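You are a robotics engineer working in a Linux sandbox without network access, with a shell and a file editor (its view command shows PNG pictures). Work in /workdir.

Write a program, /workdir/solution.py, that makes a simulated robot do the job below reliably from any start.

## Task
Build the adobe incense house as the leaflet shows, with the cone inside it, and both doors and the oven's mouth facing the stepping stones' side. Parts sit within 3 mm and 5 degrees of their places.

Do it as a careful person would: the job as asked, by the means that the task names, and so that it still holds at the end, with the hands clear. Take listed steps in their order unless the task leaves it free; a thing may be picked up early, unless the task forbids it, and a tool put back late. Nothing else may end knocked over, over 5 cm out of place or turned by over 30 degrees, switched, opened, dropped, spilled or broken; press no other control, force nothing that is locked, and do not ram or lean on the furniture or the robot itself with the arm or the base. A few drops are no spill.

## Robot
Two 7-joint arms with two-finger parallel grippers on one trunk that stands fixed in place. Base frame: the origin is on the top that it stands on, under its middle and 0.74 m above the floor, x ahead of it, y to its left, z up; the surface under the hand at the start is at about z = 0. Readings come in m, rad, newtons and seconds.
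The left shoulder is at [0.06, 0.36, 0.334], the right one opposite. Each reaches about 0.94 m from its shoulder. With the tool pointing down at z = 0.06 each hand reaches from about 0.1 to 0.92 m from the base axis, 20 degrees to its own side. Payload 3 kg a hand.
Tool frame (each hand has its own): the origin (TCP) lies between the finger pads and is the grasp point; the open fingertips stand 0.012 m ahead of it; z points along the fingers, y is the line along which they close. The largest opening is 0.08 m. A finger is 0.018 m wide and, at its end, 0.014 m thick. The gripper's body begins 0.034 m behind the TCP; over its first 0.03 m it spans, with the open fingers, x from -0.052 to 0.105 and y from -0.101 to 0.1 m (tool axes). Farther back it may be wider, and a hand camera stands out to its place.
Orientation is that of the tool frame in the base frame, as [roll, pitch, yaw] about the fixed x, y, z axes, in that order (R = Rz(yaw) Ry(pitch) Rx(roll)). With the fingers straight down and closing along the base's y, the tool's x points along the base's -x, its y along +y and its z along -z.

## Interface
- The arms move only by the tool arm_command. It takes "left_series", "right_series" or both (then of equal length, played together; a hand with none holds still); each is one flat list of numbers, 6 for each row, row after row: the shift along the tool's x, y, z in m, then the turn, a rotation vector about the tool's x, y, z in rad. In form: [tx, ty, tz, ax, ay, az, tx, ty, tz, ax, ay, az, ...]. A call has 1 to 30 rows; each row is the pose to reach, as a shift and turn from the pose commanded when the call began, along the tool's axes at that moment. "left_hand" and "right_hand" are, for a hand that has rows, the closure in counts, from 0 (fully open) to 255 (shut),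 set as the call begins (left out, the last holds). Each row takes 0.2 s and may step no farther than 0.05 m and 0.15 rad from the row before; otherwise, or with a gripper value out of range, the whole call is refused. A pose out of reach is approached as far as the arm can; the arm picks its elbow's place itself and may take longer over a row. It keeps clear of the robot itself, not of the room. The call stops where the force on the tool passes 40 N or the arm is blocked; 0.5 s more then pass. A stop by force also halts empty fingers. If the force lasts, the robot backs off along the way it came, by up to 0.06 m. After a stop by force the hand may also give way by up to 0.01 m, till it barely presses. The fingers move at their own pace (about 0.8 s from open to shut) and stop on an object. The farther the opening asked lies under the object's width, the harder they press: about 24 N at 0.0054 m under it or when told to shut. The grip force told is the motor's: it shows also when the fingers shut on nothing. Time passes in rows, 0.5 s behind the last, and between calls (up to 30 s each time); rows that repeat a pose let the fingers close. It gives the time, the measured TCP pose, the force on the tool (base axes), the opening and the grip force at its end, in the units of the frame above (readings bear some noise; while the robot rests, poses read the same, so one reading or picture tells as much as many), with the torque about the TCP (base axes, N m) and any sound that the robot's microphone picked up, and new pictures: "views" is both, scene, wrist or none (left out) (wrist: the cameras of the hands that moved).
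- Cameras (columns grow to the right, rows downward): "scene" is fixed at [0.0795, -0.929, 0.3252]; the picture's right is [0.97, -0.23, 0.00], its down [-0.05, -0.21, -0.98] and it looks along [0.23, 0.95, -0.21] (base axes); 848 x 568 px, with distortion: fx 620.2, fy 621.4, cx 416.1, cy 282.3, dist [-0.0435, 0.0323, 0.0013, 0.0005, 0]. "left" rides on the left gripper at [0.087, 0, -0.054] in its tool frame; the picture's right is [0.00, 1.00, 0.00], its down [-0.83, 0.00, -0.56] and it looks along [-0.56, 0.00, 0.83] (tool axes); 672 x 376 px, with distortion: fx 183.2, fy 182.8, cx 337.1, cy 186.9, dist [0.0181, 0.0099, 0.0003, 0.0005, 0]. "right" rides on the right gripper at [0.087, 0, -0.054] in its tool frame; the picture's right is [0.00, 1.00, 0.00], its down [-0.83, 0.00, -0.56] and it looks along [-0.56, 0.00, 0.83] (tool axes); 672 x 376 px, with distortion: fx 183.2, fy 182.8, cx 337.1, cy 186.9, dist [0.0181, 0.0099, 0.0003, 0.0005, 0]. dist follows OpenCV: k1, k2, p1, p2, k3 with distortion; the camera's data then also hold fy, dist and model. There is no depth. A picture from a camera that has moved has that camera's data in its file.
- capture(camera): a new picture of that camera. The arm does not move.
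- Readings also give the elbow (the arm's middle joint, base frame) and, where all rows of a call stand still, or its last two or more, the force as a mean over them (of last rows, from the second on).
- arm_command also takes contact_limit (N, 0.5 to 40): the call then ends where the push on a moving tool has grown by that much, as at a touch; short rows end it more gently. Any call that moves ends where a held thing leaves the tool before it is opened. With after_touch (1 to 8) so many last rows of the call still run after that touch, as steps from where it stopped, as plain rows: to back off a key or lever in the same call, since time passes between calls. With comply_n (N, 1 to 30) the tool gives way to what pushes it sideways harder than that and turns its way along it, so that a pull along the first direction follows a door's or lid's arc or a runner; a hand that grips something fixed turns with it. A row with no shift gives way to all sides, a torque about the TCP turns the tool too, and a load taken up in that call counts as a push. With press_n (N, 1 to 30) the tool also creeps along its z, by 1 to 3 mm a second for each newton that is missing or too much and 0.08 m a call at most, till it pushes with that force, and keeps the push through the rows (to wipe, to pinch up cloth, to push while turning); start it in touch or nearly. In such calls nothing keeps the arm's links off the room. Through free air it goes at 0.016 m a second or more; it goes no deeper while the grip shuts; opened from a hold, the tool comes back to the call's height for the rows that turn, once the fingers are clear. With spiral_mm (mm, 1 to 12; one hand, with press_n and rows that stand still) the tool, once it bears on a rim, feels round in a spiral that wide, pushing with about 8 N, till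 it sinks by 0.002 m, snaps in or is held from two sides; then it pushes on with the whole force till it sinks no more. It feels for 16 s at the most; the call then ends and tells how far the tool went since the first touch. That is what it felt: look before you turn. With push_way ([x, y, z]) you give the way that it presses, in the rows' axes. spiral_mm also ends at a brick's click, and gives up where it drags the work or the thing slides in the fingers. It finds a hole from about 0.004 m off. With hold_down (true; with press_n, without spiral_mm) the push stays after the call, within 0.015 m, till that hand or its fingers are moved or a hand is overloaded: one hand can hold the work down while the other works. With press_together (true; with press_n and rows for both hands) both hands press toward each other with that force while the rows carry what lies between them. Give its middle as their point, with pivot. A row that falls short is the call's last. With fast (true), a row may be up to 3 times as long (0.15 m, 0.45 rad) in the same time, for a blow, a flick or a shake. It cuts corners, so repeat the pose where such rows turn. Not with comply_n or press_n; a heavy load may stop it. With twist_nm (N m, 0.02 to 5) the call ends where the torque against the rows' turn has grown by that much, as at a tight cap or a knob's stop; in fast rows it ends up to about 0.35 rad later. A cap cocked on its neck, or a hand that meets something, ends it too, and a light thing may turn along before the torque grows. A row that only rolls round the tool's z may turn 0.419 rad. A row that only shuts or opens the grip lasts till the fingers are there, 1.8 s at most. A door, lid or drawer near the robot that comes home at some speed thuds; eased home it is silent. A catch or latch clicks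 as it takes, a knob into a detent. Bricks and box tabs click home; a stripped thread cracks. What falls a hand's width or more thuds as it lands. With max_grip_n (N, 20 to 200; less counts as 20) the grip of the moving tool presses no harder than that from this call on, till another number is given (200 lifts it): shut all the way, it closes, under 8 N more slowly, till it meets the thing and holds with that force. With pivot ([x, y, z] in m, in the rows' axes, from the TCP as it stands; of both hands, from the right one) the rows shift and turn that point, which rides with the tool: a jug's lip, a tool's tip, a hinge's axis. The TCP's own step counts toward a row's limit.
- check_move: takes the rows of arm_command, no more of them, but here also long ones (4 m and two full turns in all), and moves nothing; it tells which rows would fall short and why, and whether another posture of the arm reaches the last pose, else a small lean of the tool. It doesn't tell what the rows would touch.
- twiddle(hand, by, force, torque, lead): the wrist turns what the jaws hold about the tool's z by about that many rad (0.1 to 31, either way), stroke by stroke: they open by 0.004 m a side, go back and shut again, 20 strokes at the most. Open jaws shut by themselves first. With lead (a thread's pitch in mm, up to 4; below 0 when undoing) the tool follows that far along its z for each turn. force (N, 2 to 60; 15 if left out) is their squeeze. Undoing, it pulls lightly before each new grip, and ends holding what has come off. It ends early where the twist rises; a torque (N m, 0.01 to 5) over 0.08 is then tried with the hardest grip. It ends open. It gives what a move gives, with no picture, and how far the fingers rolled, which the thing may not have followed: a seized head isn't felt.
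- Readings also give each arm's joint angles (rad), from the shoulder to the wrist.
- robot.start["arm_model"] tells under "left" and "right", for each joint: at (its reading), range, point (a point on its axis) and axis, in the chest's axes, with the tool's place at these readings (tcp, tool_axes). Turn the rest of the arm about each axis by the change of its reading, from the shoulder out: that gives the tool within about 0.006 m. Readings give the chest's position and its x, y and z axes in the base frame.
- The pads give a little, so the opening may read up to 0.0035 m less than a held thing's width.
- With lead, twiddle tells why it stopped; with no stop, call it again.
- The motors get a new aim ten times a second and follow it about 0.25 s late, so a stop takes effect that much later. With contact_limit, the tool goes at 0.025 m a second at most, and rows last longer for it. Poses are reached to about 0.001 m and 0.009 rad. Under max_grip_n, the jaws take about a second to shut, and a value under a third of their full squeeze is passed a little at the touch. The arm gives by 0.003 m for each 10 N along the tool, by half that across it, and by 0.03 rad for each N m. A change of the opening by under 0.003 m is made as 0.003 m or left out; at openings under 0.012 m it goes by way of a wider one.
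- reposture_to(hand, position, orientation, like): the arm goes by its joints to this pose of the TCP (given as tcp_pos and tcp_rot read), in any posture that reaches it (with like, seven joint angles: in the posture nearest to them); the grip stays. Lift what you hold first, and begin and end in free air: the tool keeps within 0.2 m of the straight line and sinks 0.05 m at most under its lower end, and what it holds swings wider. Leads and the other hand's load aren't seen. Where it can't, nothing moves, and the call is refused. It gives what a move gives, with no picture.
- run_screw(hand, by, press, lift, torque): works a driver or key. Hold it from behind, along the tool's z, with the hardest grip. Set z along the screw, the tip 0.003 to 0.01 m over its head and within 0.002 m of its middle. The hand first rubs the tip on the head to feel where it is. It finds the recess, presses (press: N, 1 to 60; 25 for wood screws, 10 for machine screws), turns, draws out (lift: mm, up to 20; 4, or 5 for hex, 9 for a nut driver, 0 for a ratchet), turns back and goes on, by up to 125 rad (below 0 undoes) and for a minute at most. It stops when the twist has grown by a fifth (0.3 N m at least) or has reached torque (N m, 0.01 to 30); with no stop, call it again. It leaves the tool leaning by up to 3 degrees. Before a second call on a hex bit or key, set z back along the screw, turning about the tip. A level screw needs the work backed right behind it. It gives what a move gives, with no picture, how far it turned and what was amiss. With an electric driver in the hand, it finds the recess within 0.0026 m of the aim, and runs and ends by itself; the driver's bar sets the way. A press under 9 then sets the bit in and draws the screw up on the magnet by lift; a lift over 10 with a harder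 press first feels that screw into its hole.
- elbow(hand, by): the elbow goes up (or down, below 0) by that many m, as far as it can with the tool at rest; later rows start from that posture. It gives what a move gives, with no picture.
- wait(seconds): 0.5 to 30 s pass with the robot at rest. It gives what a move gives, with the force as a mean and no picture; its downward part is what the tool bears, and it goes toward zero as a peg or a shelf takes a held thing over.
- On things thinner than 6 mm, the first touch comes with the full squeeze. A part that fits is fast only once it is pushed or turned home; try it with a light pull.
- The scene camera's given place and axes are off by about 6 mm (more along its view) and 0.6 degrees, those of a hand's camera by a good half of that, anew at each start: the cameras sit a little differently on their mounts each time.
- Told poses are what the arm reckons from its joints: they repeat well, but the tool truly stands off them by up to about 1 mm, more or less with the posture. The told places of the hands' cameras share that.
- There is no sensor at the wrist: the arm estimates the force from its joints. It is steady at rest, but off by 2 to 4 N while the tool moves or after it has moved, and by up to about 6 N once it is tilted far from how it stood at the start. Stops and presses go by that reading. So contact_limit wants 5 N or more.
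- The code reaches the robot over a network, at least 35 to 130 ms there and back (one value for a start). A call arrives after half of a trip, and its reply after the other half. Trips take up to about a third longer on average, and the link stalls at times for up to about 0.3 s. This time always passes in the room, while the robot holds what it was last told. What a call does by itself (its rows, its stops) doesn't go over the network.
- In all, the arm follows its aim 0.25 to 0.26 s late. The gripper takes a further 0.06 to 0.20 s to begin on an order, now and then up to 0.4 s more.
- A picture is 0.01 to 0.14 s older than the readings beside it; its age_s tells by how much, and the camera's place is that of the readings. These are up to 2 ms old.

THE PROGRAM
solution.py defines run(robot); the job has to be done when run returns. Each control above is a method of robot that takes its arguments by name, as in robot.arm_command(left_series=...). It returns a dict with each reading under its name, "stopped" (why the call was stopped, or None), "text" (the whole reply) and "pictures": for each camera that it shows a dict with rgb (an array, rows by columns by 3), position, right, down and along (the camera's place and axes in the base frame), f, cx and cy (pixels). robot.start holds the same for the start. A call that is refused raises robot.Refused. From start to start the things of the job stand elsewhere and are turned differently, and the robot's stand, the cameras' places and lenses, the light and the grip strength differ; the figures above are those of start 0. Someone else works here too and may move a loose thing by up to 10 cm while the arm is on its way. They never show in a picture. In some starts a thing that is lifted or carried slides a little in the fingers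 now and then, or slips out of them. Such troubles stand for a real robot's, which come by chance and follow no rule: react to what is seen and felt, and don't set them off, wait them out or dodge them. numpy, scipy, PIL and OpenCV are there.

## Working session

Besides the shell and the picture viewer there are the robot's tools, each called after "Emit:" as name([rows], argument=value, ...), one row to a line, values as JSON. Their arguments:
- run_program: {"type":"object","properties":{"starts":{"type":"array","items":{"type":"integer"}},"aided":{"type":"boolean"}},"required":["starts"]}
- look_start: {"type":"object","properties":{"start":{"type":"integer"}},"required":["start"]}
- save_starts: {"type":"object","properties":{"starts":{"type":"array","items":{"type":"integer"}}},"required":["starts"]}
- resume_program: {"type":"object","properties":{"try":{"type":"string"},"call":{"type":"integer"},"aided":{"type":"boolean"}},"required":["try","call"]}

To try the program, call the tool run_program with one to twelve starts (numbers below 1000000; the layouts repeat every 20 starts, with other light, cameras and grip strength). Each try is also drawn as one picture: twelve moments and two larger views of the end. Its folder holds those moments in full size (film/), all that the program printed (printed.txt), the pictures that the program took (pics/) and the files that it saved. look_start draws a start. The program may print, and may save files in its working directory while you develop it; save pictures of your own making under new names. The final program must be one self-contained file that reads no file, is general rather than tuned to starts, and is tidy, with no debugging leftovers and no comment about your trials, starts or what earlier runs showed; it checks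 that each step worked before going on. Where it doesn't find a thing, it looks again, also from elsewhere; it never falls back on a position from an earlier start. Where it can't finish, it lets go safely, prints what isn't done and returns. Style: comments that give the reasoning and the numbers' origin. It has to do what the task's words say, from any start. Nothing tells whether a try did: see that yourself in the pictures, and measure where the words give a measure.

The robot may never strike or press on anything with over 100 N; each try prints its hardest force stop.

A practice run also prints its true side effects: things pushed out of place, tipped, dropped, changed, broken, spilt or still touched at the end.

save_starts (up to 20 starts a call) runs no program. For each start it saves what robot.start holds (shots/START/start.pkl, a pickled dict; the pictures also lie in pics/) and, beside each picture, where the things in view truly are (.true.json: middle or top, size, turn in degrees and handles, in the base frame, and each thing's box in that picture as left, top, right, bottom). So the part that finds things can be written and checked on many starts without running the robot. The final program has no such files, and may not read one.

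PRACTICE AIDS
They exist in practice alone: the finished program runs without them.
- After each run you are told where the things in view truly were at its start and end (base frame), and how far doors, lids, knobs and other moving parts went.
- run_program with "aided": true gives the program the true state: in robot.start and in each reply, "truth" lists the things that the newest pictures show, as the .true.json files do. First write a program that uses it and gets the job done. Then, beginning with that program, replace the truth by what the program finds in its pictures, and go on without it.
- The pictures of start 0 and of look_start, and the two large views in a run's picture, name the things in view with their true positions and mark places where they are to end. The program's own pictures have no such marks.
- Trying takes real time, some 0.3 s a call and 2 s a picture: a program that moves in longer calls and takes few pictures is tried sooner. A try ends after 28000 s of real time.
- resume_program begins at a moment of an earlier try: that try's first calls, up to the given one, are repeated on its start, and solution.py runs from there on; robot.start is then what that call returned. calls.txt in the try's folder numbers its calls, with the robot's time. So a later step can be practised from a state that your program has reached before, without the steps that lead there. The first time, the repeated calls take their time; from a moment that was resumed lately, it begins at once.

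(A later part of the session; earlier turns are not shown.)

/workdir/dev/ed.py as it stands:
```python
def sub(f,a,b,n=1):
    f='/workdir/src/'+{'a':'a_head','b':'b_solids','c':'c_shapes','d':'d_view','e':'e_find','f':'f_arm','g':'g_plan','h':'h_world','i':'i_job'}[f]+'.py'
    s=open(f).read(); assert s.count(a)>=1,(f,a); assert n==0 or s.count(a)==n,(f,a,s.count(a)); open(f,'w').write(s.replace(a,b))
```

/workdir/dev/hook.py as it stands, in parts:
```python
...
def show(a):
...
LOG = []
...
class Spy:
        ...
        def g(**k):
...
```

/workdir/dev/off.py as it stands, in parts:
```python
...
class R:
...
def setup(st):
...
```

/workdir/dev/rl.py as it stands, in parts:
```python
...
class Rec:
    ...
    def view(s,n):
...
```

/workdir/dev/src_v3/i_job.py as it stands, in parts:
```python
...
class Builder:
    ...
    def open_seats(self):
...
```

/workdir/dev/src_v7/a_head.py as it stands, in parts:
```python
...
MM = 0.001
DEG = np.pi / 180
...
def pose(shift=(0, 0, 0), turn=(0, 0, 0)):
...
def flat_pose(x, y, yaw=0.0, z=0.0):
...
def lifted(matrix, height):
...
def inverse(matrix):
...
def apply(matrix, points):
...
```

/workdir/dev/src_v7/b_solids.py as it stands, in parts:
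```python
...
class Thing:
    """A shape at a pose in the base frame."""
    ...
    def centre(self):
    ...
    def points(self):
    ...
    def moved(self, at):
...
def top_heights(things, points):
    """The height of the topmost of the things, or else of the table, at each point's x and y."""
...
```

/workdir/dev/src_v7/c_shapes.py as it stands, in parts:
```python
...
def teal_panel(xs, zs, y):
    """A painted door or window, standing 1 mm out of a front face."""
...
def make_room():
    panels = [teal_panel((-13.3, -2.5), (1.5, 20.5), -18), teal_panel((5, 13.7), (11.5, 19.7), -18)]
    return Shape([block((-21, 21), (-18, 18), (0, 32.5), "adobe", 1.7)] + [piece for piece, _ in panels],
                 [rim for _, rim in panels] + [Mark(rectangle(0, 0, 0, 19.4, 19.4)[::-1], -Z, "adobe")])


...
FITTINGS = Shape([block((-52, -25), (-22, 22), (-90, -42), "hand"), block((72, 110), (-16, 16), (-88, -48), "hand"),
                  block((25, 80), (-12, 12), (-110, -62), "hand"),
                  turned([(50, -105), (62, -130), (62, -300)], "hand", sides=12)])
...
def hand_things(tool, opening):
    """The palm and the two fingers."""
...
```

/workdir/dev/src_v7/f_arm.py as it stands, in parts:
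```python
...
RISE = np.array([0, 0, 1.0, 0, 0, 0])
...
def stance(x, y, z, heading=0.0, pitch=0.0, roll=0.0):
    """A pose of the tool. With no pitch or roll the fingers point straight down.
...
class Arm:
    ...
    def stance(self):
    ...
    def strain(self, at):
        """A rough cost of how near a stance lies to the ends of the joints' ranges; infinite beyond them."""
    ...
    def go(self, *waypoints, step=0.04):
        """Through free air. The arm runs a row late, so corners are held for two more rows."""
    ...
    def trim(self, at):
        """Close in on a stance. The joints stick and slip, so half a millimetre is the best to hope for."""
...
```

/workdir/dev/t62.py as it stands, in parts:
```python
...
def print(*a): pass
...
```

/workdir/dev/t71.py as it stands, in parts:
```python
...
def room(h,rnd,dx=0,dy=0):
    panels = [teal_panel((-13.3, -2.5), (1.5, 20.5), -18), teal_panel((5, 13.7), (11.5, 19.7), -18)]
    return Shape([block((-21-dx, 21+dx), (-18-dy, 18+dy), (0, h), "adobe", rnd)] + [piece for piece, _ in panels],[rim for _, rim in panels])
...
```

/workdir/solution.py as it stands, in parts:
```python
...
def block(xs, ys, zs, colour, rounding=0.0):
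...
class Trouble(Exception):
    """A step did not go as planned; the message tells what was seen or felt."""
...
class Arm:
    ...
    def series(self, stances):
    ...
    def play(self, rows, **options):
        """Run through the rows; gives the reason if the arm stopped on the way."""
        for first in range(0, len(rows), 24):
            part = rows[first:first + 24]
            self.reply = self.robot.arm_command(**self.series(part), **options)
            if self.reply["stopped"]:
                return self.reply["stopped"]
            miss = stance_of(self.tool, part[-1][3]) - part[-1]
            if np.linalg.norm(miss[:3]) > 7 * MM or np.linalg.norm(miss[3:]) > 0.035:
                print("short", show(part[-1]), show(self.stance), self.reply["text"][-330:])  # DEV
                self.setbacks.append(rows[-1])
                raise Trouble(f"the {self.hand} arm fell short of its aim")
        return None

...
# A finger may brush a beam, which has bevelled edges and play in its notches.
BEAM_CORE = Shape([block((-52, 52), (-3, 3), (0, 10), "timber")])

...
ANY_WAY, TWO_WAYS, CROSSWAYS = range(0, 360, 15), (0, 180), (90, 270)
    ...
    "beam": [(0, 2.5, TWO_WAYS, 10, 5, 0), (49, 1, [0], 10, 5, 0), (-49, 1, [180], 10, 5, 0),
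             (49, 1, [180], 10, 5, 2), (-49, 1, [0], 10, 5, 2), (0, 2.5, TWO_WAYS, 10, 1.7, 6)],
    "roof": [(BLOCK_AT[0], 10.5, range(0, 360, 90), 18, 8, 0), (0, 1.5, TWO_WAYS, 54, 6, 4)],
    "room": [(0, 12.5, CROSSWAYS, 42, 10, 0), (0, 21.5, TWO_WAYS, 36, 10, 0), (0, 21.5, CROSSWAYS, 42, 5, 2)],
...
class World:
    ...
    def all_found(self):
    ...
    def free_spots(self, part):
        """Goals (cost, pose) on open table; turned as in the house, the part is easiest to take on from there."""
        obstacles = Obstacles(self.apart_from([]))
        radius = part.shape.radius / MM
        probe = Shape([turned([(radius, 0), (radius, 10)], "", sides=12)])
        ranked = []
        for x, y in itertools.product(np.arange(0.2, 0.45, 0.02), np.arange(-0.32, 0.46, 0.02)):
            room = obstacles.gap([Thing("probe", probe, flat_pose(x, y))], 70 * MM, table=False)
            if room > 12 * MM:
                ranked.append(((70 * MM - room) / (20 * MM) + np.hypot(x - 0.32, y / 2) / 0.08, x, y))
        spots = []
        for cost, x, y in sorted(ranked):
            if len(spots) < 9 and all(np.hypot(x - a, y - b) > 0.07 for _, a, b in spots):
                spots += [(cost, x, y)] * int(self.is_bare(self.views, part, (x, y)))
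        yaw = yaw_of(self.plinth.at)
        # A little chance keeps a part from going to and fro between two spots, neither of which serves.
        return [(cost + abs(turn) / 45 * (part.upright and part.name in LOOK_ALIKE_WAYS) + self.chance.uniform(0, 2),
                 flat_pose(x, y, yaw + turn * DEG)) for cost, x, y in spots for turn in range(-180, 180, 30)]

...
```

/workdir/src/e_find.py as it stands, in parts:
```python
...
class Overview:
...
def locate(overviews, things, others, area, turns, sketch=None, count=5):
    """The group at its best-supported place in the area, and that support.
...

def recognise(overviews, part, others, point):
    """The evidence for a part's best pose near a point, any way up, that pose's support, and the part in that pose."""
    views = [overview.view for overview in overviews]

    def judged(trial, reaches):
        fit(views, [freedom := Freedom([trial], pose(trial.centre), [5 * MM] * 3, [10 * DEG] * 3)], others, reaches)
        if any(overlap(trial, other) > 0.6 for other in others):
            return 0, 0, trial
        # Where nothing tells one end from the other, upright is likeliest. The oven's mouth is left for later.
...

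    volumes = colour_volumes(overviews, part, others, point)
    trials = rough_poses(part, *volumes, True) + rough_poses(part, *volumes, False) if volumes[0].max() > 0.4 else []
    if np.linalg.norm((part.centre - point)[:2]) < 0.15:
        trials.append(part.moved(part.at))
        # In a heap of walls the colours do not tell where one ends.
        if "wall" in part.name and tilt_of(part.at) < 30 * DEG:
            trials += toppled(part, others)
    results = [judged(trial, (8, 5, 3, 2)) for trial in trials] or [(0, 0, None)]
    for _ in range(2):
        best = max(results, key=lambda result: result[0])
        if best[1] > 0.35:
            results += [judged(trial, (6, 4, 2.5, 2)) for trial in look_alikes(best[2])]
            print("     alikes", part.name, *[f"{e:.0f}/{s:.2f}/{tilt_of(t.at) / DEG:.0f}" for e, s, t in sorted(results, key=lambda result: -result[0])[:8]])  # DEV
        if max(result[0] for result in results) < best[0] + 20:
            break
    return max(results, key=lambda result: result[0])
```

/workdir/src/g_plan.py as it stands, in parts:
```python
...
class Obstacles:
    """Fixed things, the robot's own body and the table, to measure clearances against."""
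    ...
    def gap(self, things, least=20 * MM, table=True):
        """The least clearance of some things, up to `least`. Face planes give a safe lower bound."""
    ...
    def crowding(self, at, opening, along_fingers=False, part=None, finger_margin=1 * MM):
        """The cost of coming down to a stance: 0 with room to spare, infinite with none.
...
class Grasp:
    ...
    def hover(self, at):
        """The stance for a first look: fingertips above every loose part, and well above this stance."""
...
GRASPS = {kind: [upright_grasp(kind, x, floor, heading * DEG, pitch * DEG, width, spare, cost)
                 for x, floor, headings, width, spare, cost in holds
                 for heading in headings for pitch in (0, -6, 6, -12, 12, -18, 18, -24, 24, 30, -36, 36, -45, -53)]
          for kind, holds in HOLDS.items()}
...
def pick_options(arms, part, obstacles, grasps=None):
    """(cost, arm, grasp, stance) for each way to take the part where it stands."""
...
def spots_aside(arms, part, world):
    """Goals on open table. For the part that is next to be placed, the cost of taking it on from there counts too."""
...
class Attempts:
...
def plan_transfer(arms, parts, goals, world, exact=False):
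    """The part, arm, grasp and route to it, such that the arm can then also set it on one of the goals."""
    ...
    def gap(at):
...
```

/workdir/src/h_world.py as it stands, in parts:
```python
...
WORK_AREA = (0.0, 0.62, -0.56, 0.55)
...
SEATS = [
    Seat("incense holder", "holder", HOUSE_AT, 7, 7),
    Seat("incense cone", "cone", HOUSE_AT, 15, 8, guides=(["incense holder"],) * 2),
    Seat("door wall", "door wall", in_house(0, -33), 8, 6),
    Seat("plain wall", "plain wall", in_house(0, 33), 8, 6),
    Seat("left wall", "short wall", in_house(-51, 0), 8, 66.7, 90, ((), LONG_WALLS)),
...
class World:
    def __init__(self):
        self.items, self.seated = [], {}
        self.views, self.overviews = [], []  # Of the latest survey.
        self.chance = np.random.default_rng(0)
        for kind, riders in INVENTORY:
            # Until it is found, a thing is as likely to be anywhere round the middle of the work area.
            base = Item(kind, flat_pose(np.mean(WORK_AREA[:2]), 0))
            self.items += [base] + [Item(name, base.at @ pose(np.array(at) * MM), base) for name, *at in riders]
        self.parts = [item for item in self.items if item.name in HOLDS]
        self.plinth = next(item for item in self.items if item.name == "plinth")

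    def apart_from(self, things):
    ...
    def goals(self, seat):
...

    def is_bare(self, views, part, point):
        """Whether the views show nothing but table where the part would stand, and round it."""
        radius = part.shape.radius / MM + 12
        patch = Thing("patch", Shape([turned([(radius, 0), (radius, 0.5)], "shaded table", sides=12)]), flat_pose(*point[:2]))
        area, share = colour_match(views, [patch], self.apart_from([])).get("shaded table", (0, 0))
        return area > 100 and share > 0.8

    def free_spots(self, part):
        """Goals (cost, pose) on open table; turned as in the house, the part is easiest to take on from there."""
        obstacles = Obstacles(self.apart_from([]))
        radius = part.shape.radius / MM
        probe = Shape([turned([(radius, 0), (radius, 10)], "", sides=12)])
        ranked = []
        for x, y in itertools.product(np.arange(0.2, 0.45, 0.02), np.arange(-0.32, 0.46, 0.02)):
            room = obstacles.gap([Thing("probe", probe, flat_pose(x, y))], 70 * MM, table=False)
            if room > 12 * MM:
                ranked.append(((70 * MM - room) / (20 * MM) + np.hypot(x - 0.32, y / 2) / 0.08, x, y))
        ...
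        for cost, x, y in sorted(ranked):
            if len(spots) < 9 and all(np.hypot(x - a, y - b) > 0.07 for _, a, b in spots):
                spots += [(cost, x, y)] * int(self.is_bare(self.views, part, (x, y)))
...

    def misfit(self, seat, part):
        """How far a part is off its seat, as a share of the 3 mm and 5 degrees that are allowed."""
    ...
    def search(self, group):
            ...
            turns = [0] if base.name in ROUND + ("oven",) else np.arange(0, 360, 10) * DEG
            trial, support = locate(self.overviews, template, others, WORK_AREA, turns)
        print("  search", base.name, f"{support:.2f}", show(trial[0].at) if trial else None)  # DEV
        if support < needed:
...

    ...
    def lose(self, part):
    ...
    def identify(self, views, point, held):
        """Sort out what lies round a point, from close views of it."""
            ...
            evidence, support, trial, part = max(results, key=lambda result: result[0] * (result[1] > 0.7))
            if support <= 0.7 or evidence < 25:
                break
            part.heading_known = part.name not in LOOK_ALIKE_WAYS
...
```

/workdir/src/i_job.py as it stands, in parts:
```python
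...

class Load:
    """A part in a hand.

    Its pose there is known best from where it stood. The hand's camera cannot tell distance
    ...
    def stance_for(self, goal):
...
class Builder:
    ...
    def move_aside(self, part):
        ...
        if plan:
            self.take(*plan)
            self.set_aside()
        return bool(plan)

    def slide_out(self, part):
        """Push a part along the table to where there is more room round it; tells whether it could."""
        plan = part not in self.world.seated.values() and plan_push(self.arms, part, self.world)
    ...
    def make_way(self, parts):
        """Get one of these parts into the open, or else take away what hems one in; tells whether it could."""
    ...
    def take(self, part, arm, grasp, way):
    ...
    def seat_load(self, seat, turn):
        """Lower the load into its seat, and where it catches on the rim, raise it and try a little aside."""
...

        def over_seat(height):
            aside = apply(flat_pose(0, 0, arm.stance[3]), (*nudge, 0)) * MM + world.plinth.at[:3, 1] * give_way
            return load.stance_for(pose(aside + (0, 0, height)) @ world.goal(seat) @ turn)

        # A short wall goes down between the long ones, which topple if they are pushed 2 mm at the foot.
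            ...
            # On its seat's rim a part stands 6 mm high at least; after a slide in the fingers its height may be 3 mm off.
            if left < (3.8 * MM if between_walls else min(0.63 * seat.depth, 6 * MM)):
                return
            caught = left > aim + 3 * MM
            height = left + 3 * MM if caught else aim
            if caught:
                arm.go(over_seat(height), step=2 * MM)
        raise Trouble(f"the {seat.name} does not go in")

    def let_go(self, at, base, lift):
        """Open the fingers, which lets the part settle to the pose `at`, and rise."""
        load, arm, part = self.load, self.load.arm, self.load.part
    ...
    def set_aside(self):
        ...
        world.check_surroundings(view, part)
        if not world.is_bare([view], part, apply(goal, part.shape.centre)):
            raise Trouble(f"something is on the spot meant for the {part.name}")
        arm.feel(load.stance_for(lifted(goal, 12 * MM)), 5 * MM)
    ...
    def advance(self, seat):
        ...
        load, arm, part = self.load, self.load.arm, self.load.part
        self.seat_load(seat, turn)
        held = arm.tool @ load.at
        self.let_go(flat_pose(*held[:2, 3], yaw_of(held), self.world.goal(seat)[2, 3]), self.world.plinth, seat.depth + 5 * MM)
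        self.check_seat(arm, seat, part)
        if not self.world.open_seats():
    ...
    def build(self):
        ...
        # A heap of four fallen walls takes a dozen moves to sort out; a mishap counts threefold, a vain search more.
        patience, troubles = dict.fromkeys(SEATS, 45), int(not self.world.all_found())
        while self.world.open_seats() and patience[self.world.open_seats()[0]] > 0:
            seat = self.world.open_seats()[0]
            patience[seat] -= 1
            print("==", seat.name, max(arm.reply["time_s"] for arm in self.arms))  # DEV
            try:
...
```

View /workdir/pics/a.png

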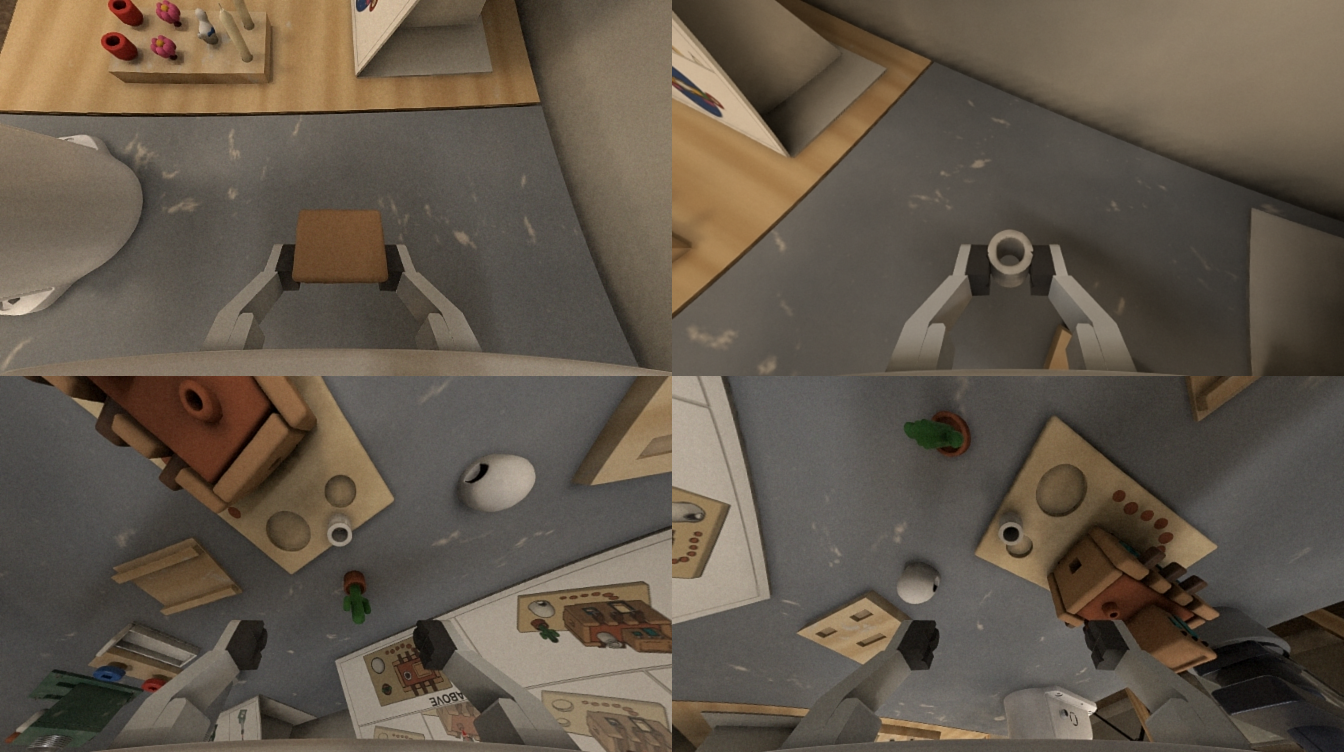

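```bash
cd /workdir && export OMP_NUM_THREADS=1 && python3 - <<'E'
exec(open('/workdir/dev/ed.py').read())
# room model
sub('c','teal_panel((-13.3, -2.5), (1.5, 20.5), -18), teal_panel((5, 13.7), (11.5, 19.7), -18)','teal_panel((-13.3, -2.5), (2.2, 21.2), -18), teal_panel((5, 13.7), (12.2, 20.4), -18)')
sub('c','(0, 32.5), "adobe", 1.7)]','(0, 33.3), "adobe", 2.3)]')
# centring
sub('i','''    def let_go(self, at, base, lift):
''','''    def centre_load(self, seat, turn):
        """Shift the load to its true place, just clear of what it rests on.

        The hand drifts by a millimetre as it touches down, and the play of parts on parts adds up to over 3 mm.
        The room and the chimney take the roof along."""
        load, arm = self.load, self.load.arm
        place = load.stance_for(self.world.plinth.at @ seat.at @ turn)
        place[2] = arm.stance[2] + 0.7 * MM
        arm.go(arm.stance + 2.5 * MM * RISE)
        arm.trim(place)

    def let_go(self, at, base, lift):
''')
sub('i','''        self.seat_load(seat, turn)
''','''        self.seat_load(seat, turn)
        if seat.kind in ("beam", "roof", "room", "chimney"):
            self.centre_load(seat, turn)
''')
sub('i','''            self.take(*plan)
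        elif not self.make_way(parts):
''','''            self.take(*plan)
        elif parts and world.misfit(seat, parts[0]) < 1:
            # It is not worth taking the house apart for a margin.
            world.seated[seat.name] = parts[0]
        elif not self.make_way(parts):
''')
# spots
sub('h','''    def is_bare(self, views, part, point):
        """Whether the views show nothing but table where the part would stand, and round it."""
''','''    def is_bare(self, views, part, point, if_hidden=False):
        """Whether the views show nothing but table where the part would stand, and round it."""
''')
sub('h','return area > 100 and share > 0.8','return share > 0.8 if area > 100 else if_hidden')
sub('h','''            if len(spots) < 9 and all(np.hypot(x - a, y - b) > 0.07 for _, a, b in spots):''','''            if len(spots) < 9 and all(np.hypot(x - a, y - b) > 0.07 for *_, a, b in spots + self.taken_spots[-3:]):''')
sub('h','''        self.chance = np.random.default_rng(0)
''','''        self.taken_spots = []  # Where a close view has shown something that the survey did not.
        self.chance = np.random.default_rng(0)
''')
sub('i','''        if not world.is_bare([view], part, apply(goal, part.shape.centre)):
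''','''        spot = apply(goal, part.shape.centre)[:2]
        if not world.is_bare([view], part, spot, if_hidden=True):
            world.taken_spots.append(spot)
''')
# search near the last place
sub('h','''            trial, support = locate(self.overviews, template, others, WORK_AREA, turns)
''','''            # A part that was seen before has not gone far, and the neighbouring kits have things of its colour.
            near = np.repeat(base.centre[:2], 2) + np.tile((-0.25, 0.25), 2)
            area = np.clip(near, np.repeat(WORK_AREA[::2], 2), np.repeat(WORK_AREA[1::2], 2)) if base.in_doubt else WORK_AREA
            trial, support = locate(self.overviews, template, others, area, turns)
''')
sub('e','''def recognise(overviews''','''def lying_at(part, point, others):
    """The part standing, or lying on its side, on whatever is at a point."""
    for tilt, turn in itertools.product((0, 90), range(0, 180, 30)):
        trial = part.moved(flat_pose(*point[:2], turn * DEG) @ pose(turn=X * tilt * DEG) @ pose(-part.shape.centre))
        yield part.moved(lifted(trial.at, top_heights(others, point[None])[0] - trial.points[:, 2].min()))


def recognise(overviews''')
sub('e','''    results = [judged(trial, (8, 5, 3, 2)) for trial in trials] or [(0, 0, None)]
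''','''    results = [judged(trial, (8, 5, 3, 2)) for trial in trials] or [(0, 0, None)]
    if max(result[1] for result in results) < 0.8 and volumes[0].max() > 0.4:
        # On a base of much the same colour, only the outline tells.
        results += [judged(trial, (8, 5, 3, 2)) for trial in lying_at(part, point, others)]
''')
E
cat > dev/t73.py <<'E'
exec(open('/workdir/dev/rl.py').read()); exec(open('/workdir/dev/off.py').read())
def world_at(r,k):
    w=World(); T=list(r.R[k][2])
    for it in w.items:
        m=[t for t in T if t[0]==it.name]
        if m:
            it.at=m[0][1].copy(); it.found=True; T=[t for t in T if t is not m[0]]; it.heading_known=True; it.level=it.at[2,3]
            it.base=next((b for b in w.items if b.name==m[0][2]),None)
    for s in SEATS:
        for p in w.parts:
            if p.name==s.kind and p.base is w.plinth and w.misfit(s,p)<1.5: w.seated[s.name]=p; p.lift=s.depth+5*MM
    return w
def caps(run): return [c for c in pickle.load(open(f'/workdir/runs/{run}/calls.pkl','rb')) if c[0]=='capture']
if sys.argv[1]=='a':
    r=Rec('028_start151'); w=world_at(r,len(r.R)-1); arms,_=setup(11); w.views=[r.view(n) for n in range(18)]
    b=w.seated.pop('middle beam'); print(list(w.seated)); print([show(inverse(w.plinth.at)@p.at) for p in w.parts if p.name in('beam','door wall','plain wall')])
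    for p in (b,w.seated['right beam']):
        o=pick_options(arms,p,Obstacles(w.apart_from([p]))); print(len(o),[(round(c,1),a.hand,show(at),g.wide) for c,a,g,at in sorted(o,key=lambda o:o[0])[:4]])
        print(len(w.free_spots(p)),plan_transfer(arms,[p],spots_aside(arms,p,w),w) is not None)
    print(plan_transfer(arms,[b],w.goals(SEATS[8]),w,True) is not None,[p.name for p in w.parts if 0])
    print('\n'.join(LOG))
else:
    r=Rec('028_start156'); c=caps('028_start156'); k=max(k for k,x in enumerate(r.R) if c[x[1]][1]<443); w=world_at(r,k); p=[p for p in w.parts if p.name=='chimney'][0]; w.lose(p)
    t0=time.time(); w.identify([r.view(n) for n in range(162,168)],np.array([.337,-.011,0]),None); print('\n'.join(l[:170] for l in LOG if 'shown' not in l),time.time()-t0)
E
python3 dev/t73.py a > /tmp/a.txt 2>&1 & python3 dev/t73.py b 2>&1 | tail; wait; cat /tmp/a.txt | cut -c1-400; sed -n '380,384p' runs/028_start151/log.txt; grep -h -B1 "^  registered" runs/02[5-8]_*/log.txt | grep "^  identify" | awk -F'|' '{b=0; for(i=2;i<=NF;i++){n=split($i,a,"["); m=split(a[1],w," "); if(w[m]>0.7 && w[m-1]>b){b=w[m-1]; s=w[m]; nm=w[1]}} printf "%s:%s/%s ", nm,s,b}'
```

```text
     shown holder 0 0.00
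     shown cone 0 0.00
     alikes chimney 198/0.94/1 198/0.94/0 197/0.94/1 197/0.94/0 197/0.93/1 197/0.94/1 196/0.94/1 180/0.92/180
  identify [337.0 -11.0 0.0 0.0 0.0 0.0] | chimney 198 0.94 [337.5 -11.6 14.5 -0.8 0.0 53.7]
  registered chimney [337.4 -11.4 14.1 -0.0 0.0 53.7] plinth False
Traceback (most recent call last):
  File "/workdir/dev/t73.py", line 24, in <module>
    t0=time.time(); w.identify([r.view(n) for n in range(162,168)],np.array([.337,-.011,0]),None); print('\n'.join(l[:170] for l in LOG if 'shown' not in l),time.time()-t0)
                                                                                                                                    ^^^
NameError: name 'LOG' is not defined. Did you mean: 'LOGS'?
['incense holder', 'incense cone', 'door wall', 'plain wall', 'left wall', 'right wall', 'left beam', 'right beam']
['[-35.7 -19.4 8.0 -0.1 0.3 -0.0]', '[-35.7 47.3 8.1 0.1 0.3 0.2]', '[-10.1 14.2 54.2 -0.0 0.3 90.2]', '[-61.1 14.2 53.9 0.2 0.0 90.2]', '[-35.1 16.1 54.2 0.2 0.4 -89.8]']
0 []
108 False
0 []
108 False
False []
Traceback (most recent call last):
  File "/workdir/dev/t73.py", line 21, in <module>
    print('\n'.join(LOG))
                    ^^^
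NameError: name 'LOG' is not defined. Did you mean: 'LOGS'?
== middle beam 1491.7
     posture left [0.51, -0.271, -1.187, 2.096, -0.269, 1.162, -1.777]
     posture right [0.49, -0.258, -1.173, 2.098, -0.257, 1.155, -1.785]
     shown door wall 276 0.83
     shown plain wall 251 0.87
beam:0.99/208 oven:0.99/149 oven:0.98/152 holder:1.00/182 beam:0.96/197 beam:1.00/209 door:0.86/431 holder:0.99/226 door:0.91/545 door:0.95/227 door:0.87/574 door:0.88/496 door:0.92/829 door:0.97/249 door:0.89/848 plain:0.93/353 short:0.99/206 short:0.99/190 short:0.98/193 short:0.99/208 door:0.91/660 door:0.86/530 door:0.88/593 door:0.90/658 door:0.89/338 plain:0.97/378 short:0.96/191 short:0.98/209 short:0.98/192 door:0.88/495 door:0.91/642 door:0.92/142 short:0.78/153 short:0.73/127 short:0.71/112 short:0.77/144 short:0.71/96 plain:0.71/218 short:0.91/60 short:0.76/142 short:0.73/136 short:0.76/150 short:0.71/105 short:0.79/156 short:0.72/105 short:0.74/131 short:0.74/0 short:0.73/124 plain:0.87/370 plain:0.90/397 plain:0.80/330 plain:0.89/360 plain:0.93/240 plain:0.99/367 short:0.90/196 short:0.99/208 short:0.98/199 short:0.85/195 short:0.86/185 short:1.00/204 door:0.88/697 door:0.87/721 door:0.86/718 plain:0.78/246 plain:0.78/273 cone:1.00/73 room:0.91/418 room:0.98/211 chimney:0.86/126 chimney:0.90/122 holder:0.97/220 cone:1.00/74 cone:1.00/68 beam:0.83/173 chimney:0.90/97 chimney:0.92/121 chimney:0.96/184 holder:0.91/68 holder:0.95/111 holder:0.96/226 holder:0.95/226 holder:0.98/180 cone:0.98/65 holder:0.95/216 chimney:0.93/116 chimney:0.92/175 cone:1.00/66 cactus:0.72/42 holder:1.00/124 holder:0.98/218 holder:0.98/218 cone:1.00/78 cone:1.00/70 cone:1.00/73 cone:0.98/71 cone:0.99/72 cone:1.00/73 cone:0.99/73 cone:0.98/78 cone:0.99/73 cone:0.99/70 cone:1.00/67 chimney:0.94/111 chimney:0.98/184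 oven:0.99/156 
```

```bash
cd /workdir && export OMP_NUM_THREADS=1 && python3 - <<'E'
exec(open('/workdir/dev/ed.py').read())
sub('h','''            if support <= 0.7 or evidence < 25:
''','''            # A look-alike has just over 70 % of a small outline on edges.
            if support <= 0.7 or evidence * (support - 0.6) < 9:
''')
E
cat > dev/t74.py <<'E'
sys_argv=__import__('sys').argv
exec(open('/workdir/dev/t73.py').read().split("if sys.argv[1]")[0])
r=Rec('028_start151'); w=world_at(r,len(r.R)-1); arms,_=setup(11)
for p in (w.seated['middle beam'],w.seated['right beam']):
    print(show(p.at),p.upright); ob=Obstacles(w.apart_from([p]))
    for g in GRASPS['beam'][::14]:
        tool=p.at@g.tool; at=arms[0].stance_for(tool); palm,*f=hand_things(tool,g.wide)
        near=sorted((round(Obstacles([t],()).gap(f,table=False)*1000,1),t.name) for t in w.apart_from([p]))[:2]
        print(show(at),round(g.wide*1000),[round(max(a.strain(a.stance_for(tool)),a.strain(g.hover(a.stance_for(tool)))),1) for a in arms],near,round(ob.gap([palm,Thing('hand',FITTINGS,tool)])*1000,1),ob.crowding(at,g.wide,False,p))
E
python3 dev/t74.py 2>&1 | sed 's/np.float64//g'
```

```text
[227.9 -57.5 53.8 -0.1 0.1 94.0] True
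[227.8 -57.5 68.3 -266.0 -0.2 -0.0] 20 [(2.8), (1.1)] [((-2.3), 'beam'), ((-1.3), 'beam')] 20.0 inf
[227.8 -57.5 68.3 -86.0 0.2 0.0] 20 [(0.1), (5.1)] [((-2.3), 'beam'), ((-1.3), 'beam')] 20.0 inf
[224.4 -8.6 66.7 -266.0 -0.2 -0.0] 20 [(2.9), (0.1)] [((-2.3), 'beam'), ((-1.3), 'beam')] 20.0 inf
[231.3 -106.3 67.0 -86.0 0.2 0.0] 20 [(0.1), inf] [((-2.4), 'beam'), ((-1.4), 'beam')] 20.0 inf
[224.4 -8.6 66.7 -86.0 0.2 0.0] 20 [(0.1), (3.7)] [((-2.3), 'beam'), ((-1.3), 'beam')] 20.0 inf
[231.3 -106.3 67.0 -266.0 -0.2 -0.0] 20 [(2.6), (3.1)] [((-2.4), 'beam'), ((-1.4), 'beam')] 20.0 inf
[227.8 -57.5 68.3 -266.0 -0.2 -0.0] 13 [(2.8), (1.1)] [((1.0), 'beam'), ((2.0), 'beam')] 20.0 inf
[227.8 -57.5 68.3 -86.0 0.2 0.0] 13 [(0.1), (5.1)] [((1.0), 'beam'), ((2.0), 'beam')] 20.0 inf
[202.8 -57.2 53.9 0.4 0.4 -86.0] True
[202.8 -57.4 68.4 -86.0 -0.5 0.0] 20 [(0.1), (5.5)] [((-3.6), 'short wall'), ((-2.3), 'beam')] 20.0 inf
[202.8 -57.4 68.4 -266.0 0.5 -0.0] 20 [(2.5), (1.8)] [((-3.6), 'short wall'), ((-2.3), 'beam')] 20.0 inf
[206.3 -106.2 66.5 -86.0 -0.5 0.0] 20 [(0.1), (8.0)] [((-2.4), 'beam'), ((1.3), 'plain wall')] 20.0 inf
[199.4 -8.5 67.2 -266.0 0.5 -0.0] 20 [(2.7), (0.1)] [((-2.3), 'beam'), ((1.0), 'door wall')] 20.0 inf
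[206.3 -106.2 66.5 -266.0 0.5 -0.0] 20 [(2.4), (3.9)] [((-2.4), 'beam'), ((1.3), 'plain wall')] 20.0 inf
[199.4 -8.5 67.2 -86.0 -0.5 0.0] 20 [(0.1), (3.5)] [((-2.3), 'beam'), ((1.0), 'door wall')] 20.0 inf
[202.8 -57.4 68.4 -86.0 -0.5 0.0] 13 [(0.1), (5.5)] [((-0.3), 'short wall'), ((1.0), 'beam')] 20.0 inf
[202.8 -57.4 68.4 -266.0 0.5 -0.0] 13 [(2.5), (1.8)] [((-0.3), 'short wall'), ((1.0), 'beam')] 20.0 inf
```

```bash
cd /workdir && export OMP_NUM_THREADS=1 && python3 - <<'E'
exec(open('/workdir/dev/ed.py').read())
s=open('/workdir/src/i_job.py').read(); a=s.index('    def centre_load'); b=s.index('    def let_go'); open('/workdir/src/i_job.py','w').write(s[:a]+s[b:])
sub('i','''        if seat.kind in ("beam", "roof", "room", "chimney"):
            self.centre_load(seat, turn)
''','')
sub('i','''        def over_seat(height):
            aside = apply(flat_pose(0, 0, arm.stance[3]), (*nudge, 0)) * MM + world.plinth.at[:3, 1] * give_way
            return load.stance_for(pose(aside + (0, 0, height)) @ world.goal(seat) @ turn)
''','''        def over_seat(height, with_guides=True):
            aside = apply(flat_pose(0, 0, arm.stance[3]), (*nudge, 0)) * MM + world.plinth.at[:3, 1] * give_way
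            goal = world.goal(seat) if with_guides else world.plinth.at @ seat.at
            return load.stance_for(pose(aside + (0, 0, height)) @ goal @ turn)
''')
sub('i','''6 * MM)):
                return
''','''6 * MM)):
                if seat.kind in ("beam", "roof", "room", "chimney"):
                    # The hand drifts by a millimetre as it touches down, and the play of part on part adds up to over 3 mm.
                    # So these are eased up and shifted to their true places; the room and the chimney take the roof along.
                    arm.go(arm.stance + 2.5 * MM * RISE)
                    arm.trim(over_seat(left + 0.7 * MM, with_guides=False))
                return
''')
sub('g','''(-49, 1, [0], 10, 5, 2), (0, 2.5, TWO_WAYS, 10, 1.7, 6)],''','''(-49, 1, [0], 10, 5, 2),
             (0, 2.5, TWO_WAYS, 10, 1.7, 6), (49, 1, TWO_WAYS, 10, 1.7, 6), (-49, 1, TWO_WAYS, 10, 1.7, 6)],''')
sub('g','block((-52, 52), (-3, 3), (0, 10), "timber")','block((-52, 52), (-2.5, 2.5), (0, 10), "timber")')
sub('h','''        ranked = []
        for x, y in itertools.product(np.arange(0.2, 0.45, 0.02), np.arange(-0.32, 0.46, 0.02)):
            room = obstacles.gap([Thing("probe", probe, flat_pose(x, y))], 70 * MM, table=False)
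            if room > 12 * MM:
                ranked.append(((70 * MM - room) / (20 * MM) + np.hypot(x - 0.32, y / 2) / 0.08, x, y))
        spots = []
        for cost, x, y in sorted(ranked):
''','''        ranked = []
        for x, y in itertools.product(np.arange(0.2, 0.45, 0.02), np.arange(-0.32, 0.46, 0.02)):
            room = obstacles.gap([Thing("probe", probe, flat_pose(x, y))], 120 * MM, table=False)
            if room > 12 * MM:
                ranked.append((max(70 * MM - room, 0) / (20 * MM) + np.hypot(x - 0.32, y / 2) / 0.08, room, x, y))
        spots = []
        for cost, room, x, y in sorted(ranked):
            # To stand a fallen part up, the hand has to lie over, with its whole width near the table.
            cost += 0 if part.upright else (120 * MM - room) / (10 * MM)
''')
sub('f','''            self.reply = self.robot.arm_command(**self.series(part), **options)
''','''            try:
                self.reply = self.robot.arm_command(**self.series(part), **options)
            except self.robot.Refused as refusal:
                raise Trouble(f"the {self.hand} arm's move was refused ({refusal})") from refusal
''')
sub('i','''        patience, troubles = dict.fromkeys(SEATS, 45), int(not self.world.all_found())
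        while self.world.open_seats() and patience[self.world.open_seats()[0]] > 0:
            seat = self.world.open_seats()[0]
            patience[seat] -= 1
''','''        patience, troubles = dict.fromkeys(SEATS, 36), int(not self.world.all_found())
        while self.world.open_seats():
            seat = self.world.open_seats()[0]
            patience[seat] -= 1
            if patience[seat] < 0 or max(arm.reply["time_s"] for arm in self.arms) > TIME_LIMIT:
                raise Trouble(f"too many tries, the last ones at the {seat.name}")
''')
sub('i','''

class Load:''','''# Seconds; the job takes about 2000 if nothing goes wrong.
TIME_LIMIT = 4800


class Load:''')
E
python3 dev/t73.py a 2>&1 | cut -c1-300 | head -9 &
python3 build.py final && grep -n "DEV\|record(\|show(\|os\.\|tried\|\.number" solution.py | head; cat src/a_head.py; python3 - <<'E'
# undefined names, unused locals/imports
import ast,builtins,symtable
src=open('/workdir/solution.py').read(); top=symtable.symtable(src,'s','exec'); G={s.get_name() for s in top.get_symbols() if s.is_assigned() or s.is_imported() or s.is_namespace()}
used=set()
def walk(t):
    for s in t.get_symbols():
        if s.is_referenced() and (s.is_global() or t is top): 
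            used.add(s.get_name())
            if s.get_name() not in G and not hasattr(builtins,s.get_name()) and not s.is_local(): print('undefined',s.get_name(),t.get_name())
    for c in t.get_children(): walk(c)
walk(top); print('unused globals',G-used)
T=ast.parse(src)
for f in ast.walk(T):
    if isinstance(f,ast.FunctionDef):
        st={n.id for n in ast.walk(f) if isinstance(n,ast.Name) and isinstance(n.ctx,ast.Store)}|{a.arg for a in f.args.args}; ld={n.id for n in ast.walk(f) if isinstance(n,ast.Name) and isinstance(n.ctx,ast.Load)}
        if st-ld-{'_','self'}: print('unused',f.name,st-ld-{'_','self'})
at={n.attr for n in ast.walk(T) if isinstance(n,ast.Attribute) and isinstance(n.ctx,ast.Load)}
print('unused methods',[f.name for c in T.body if isinstance(c,ast.ClassDef) for f in c.body if isinstance(f,ast.FunctionDef) and f.name not in at and f.name[0]!='_'])
print('unused attrs',{n.attr for n in ast.walk(T) if isinstance(n,ast.Attribute) and isinstance(n.ctx,ast.Store)}-at)
print('long',[(i+1,len(l)) for i,l in enumerate(src.split('\n')) if len(l)>135])
E
wait
```

```text
2644 lines
2071:        change has to be clearly better borne out, and a mixed one is tried only where no simple one will do."""
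2220:            untried = [side for side in front + np.array([0, 120, -120, 60, -60, 180]) * DEG
2222:            if not untried:
2224:            sides.append(untried[0])
2225:            plan = plan_look(self.arms, part.centre, untried[0], FRONT_EYES, 0, self.world, self.world.apart_from([part]))
import functools
import itertools

import cv2
import numpy as np
from scipy import fft, ndimage
from scipy.spatial import ConvexHull
from scipy.spatial.transform import Rotation

MM = 0.001
DEG = np.pi / 180
SIDE = {"left": 1, "right": -1}
X, Y, Z = np.eye(3)


# ----------------------------------------------------------------------------
# Poses (4 x 4 matrices, metres)
# ----------------------------------------------------------------------------

def pose(shift=(0, 0, 0), turn=(0, 0, 0)):
    matrix = np.eye(4)
    matrix[:3, :3] = Rotation.from_rotvec(np.array(turn, float)).as_matrix()
    matrix[:3, 3] = shift
    return matrix


def flat_pose(x, y, yaw=0.0, z=0.0):
    return pose((x, y, z), (0, 0, yaw))


def lifted(matrix, height):
    return pose((0, 0, height)) @ matrix


def inverse(matrix):
    return np.linalg.inv(matrix)


def apply(matrix, points):
    return np.asarray(points) @ matrix[:3, :3].T + matrix[:3, 3]


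def yaw_of(matrix):
    return np.arctan2(matrix[1, 0] - matrix[0, 1], matrix[0, 0] + matrix[1, 1])


def tilt_of(matrix):
    return np.arccos(np.clip(matrix[2, 2], -1, 1))


def wrap(angle, period=2 * np.pi):
    return (angle + period / 2) % period - period / 2


def unit(vectors):
    return vectors / (np.linalg.norm(vectors, axis=-1, keepdims=True) + 1e-12)


unused globals {'ARM_FOOT', 'upright_grasp', 'run', 'ARM_SPACE'}
unused methods []
unused attrs {'grey', 'sigma'}
long [(334, 141)]
['incense holder', 'incense cone', 'door wall', 'plain wall', 'left wall', 'right wall', 'left beam', 'right beam']
['[-35.7 -19.4 8.0 -0.1 0.3 -0.0]', '[-35.7 47.3 8.1 0.1 0.3 0.2]', '[-10.1 14.2 54.2 -0.0 0.3 90.2]', '[-61.1 14.2 53.9 0.2 0.0 90.2]', '[-35.1 16.1 54.2 0.2 0.4 -89.8]']
67 [(np.float64(7.8), 'left', '[227.8 -57.5 68.3 -86.0 0.2 0.0]', 0.0134), (np.float64(7.8), 'left', '[231.3 -106.3 67.0 -86.0 0.2 0.0]', 0.0134), (np.float64(8.3), 'left', '[227.8 -57.5 69.2 -86.0 -5.8 0.0]', 0.0134), (np.float64(8.3), 'left', '[231.4 -107.5 67.9 -86.0 -5.8 0.0]', 0.0134)]
  plan beam left cost 17.8 [227.8 -57.5 68.3 -86.0 0.2 0.0] [420.0 420.0 14.5 -26.2 0.0 0.0] 7 6 0.18
108 True
39 [(np.float64(7.9), 'left', '[206.3 -106.2 66.5 -86.0 -0.5 0.0]', 0.0134), (np.float64(8.1), 'right', '[199.4 -8.5 67.2 94.0 0.5 -0.0]', 0.0134), (np.float64(8.1), 'left', '[199.4 -8.5 67.2 -86.0 -0.5 0.0]', 0.0134), (np.float64(8.3), 'left', '[206.4 -107.4 67.3 -86.0 -6.5 0.0]', 0.0134)]
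  plan beam right cost 18.9 [199.4 -8.5 67.2 94.0 0.5 -0.0] [236.7 228.9 13.0 93.8 0.0 0.0] 7 4 0.18
108 True
  plan beam left cost 9.3 [227.8 -57.5 68.3 -86.0 0.2 0.0] [228.3 -55.4 68.1 -86.2 -0.2 -0.2] 7 3 0.18
```

```bash
cd /workdir && grep -n "#" solution.py | grep -v "# ----" | sed 's/^\([0-9]*\):.*# /\1: /' | grep -i "start\|tri[ae]\|run\b\|runs\|earlier\|found that\|seen in\|was \|were \|showed"; grep -n "print(" solution.py | cut -c1-150
```

```text
1865: A part that was seen before has not gone far, and the neighbouring kits have things of its colour.
1956: The newest view counts by itself too: the part may have been moved since the others were taken.
2025: Tries at a seat: twice where it is seen, then a play's width aside (mm along and across the hand's heading).
2095: How often a part was found to sit badly.
2520: The position is known better from before, when it was measured in one picture with the plinth.
2530: The first tries leave a margin for the measurement's error.
1135:            print(f"The {self.hand} arm's way cannot be checked: {refusal}")
1192:                print(f"The {self.hand} arm keeps its posture: {refusal}")
2535:            print(f"The {seat.name} sits too far off its place; setting it in anew.")
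2574:            print(f"The {load.part.name} has slipped out of the fingers.")
2617:                print(f"Looking again: {trouble}.")
2633:                print(f"While clearing away: {trouble}.")
2641:        print(f"Giving up: {trouble}.")
2644:    print("Not done: " + ", ".join(missing) + "." if missing else "The house is built.")
```

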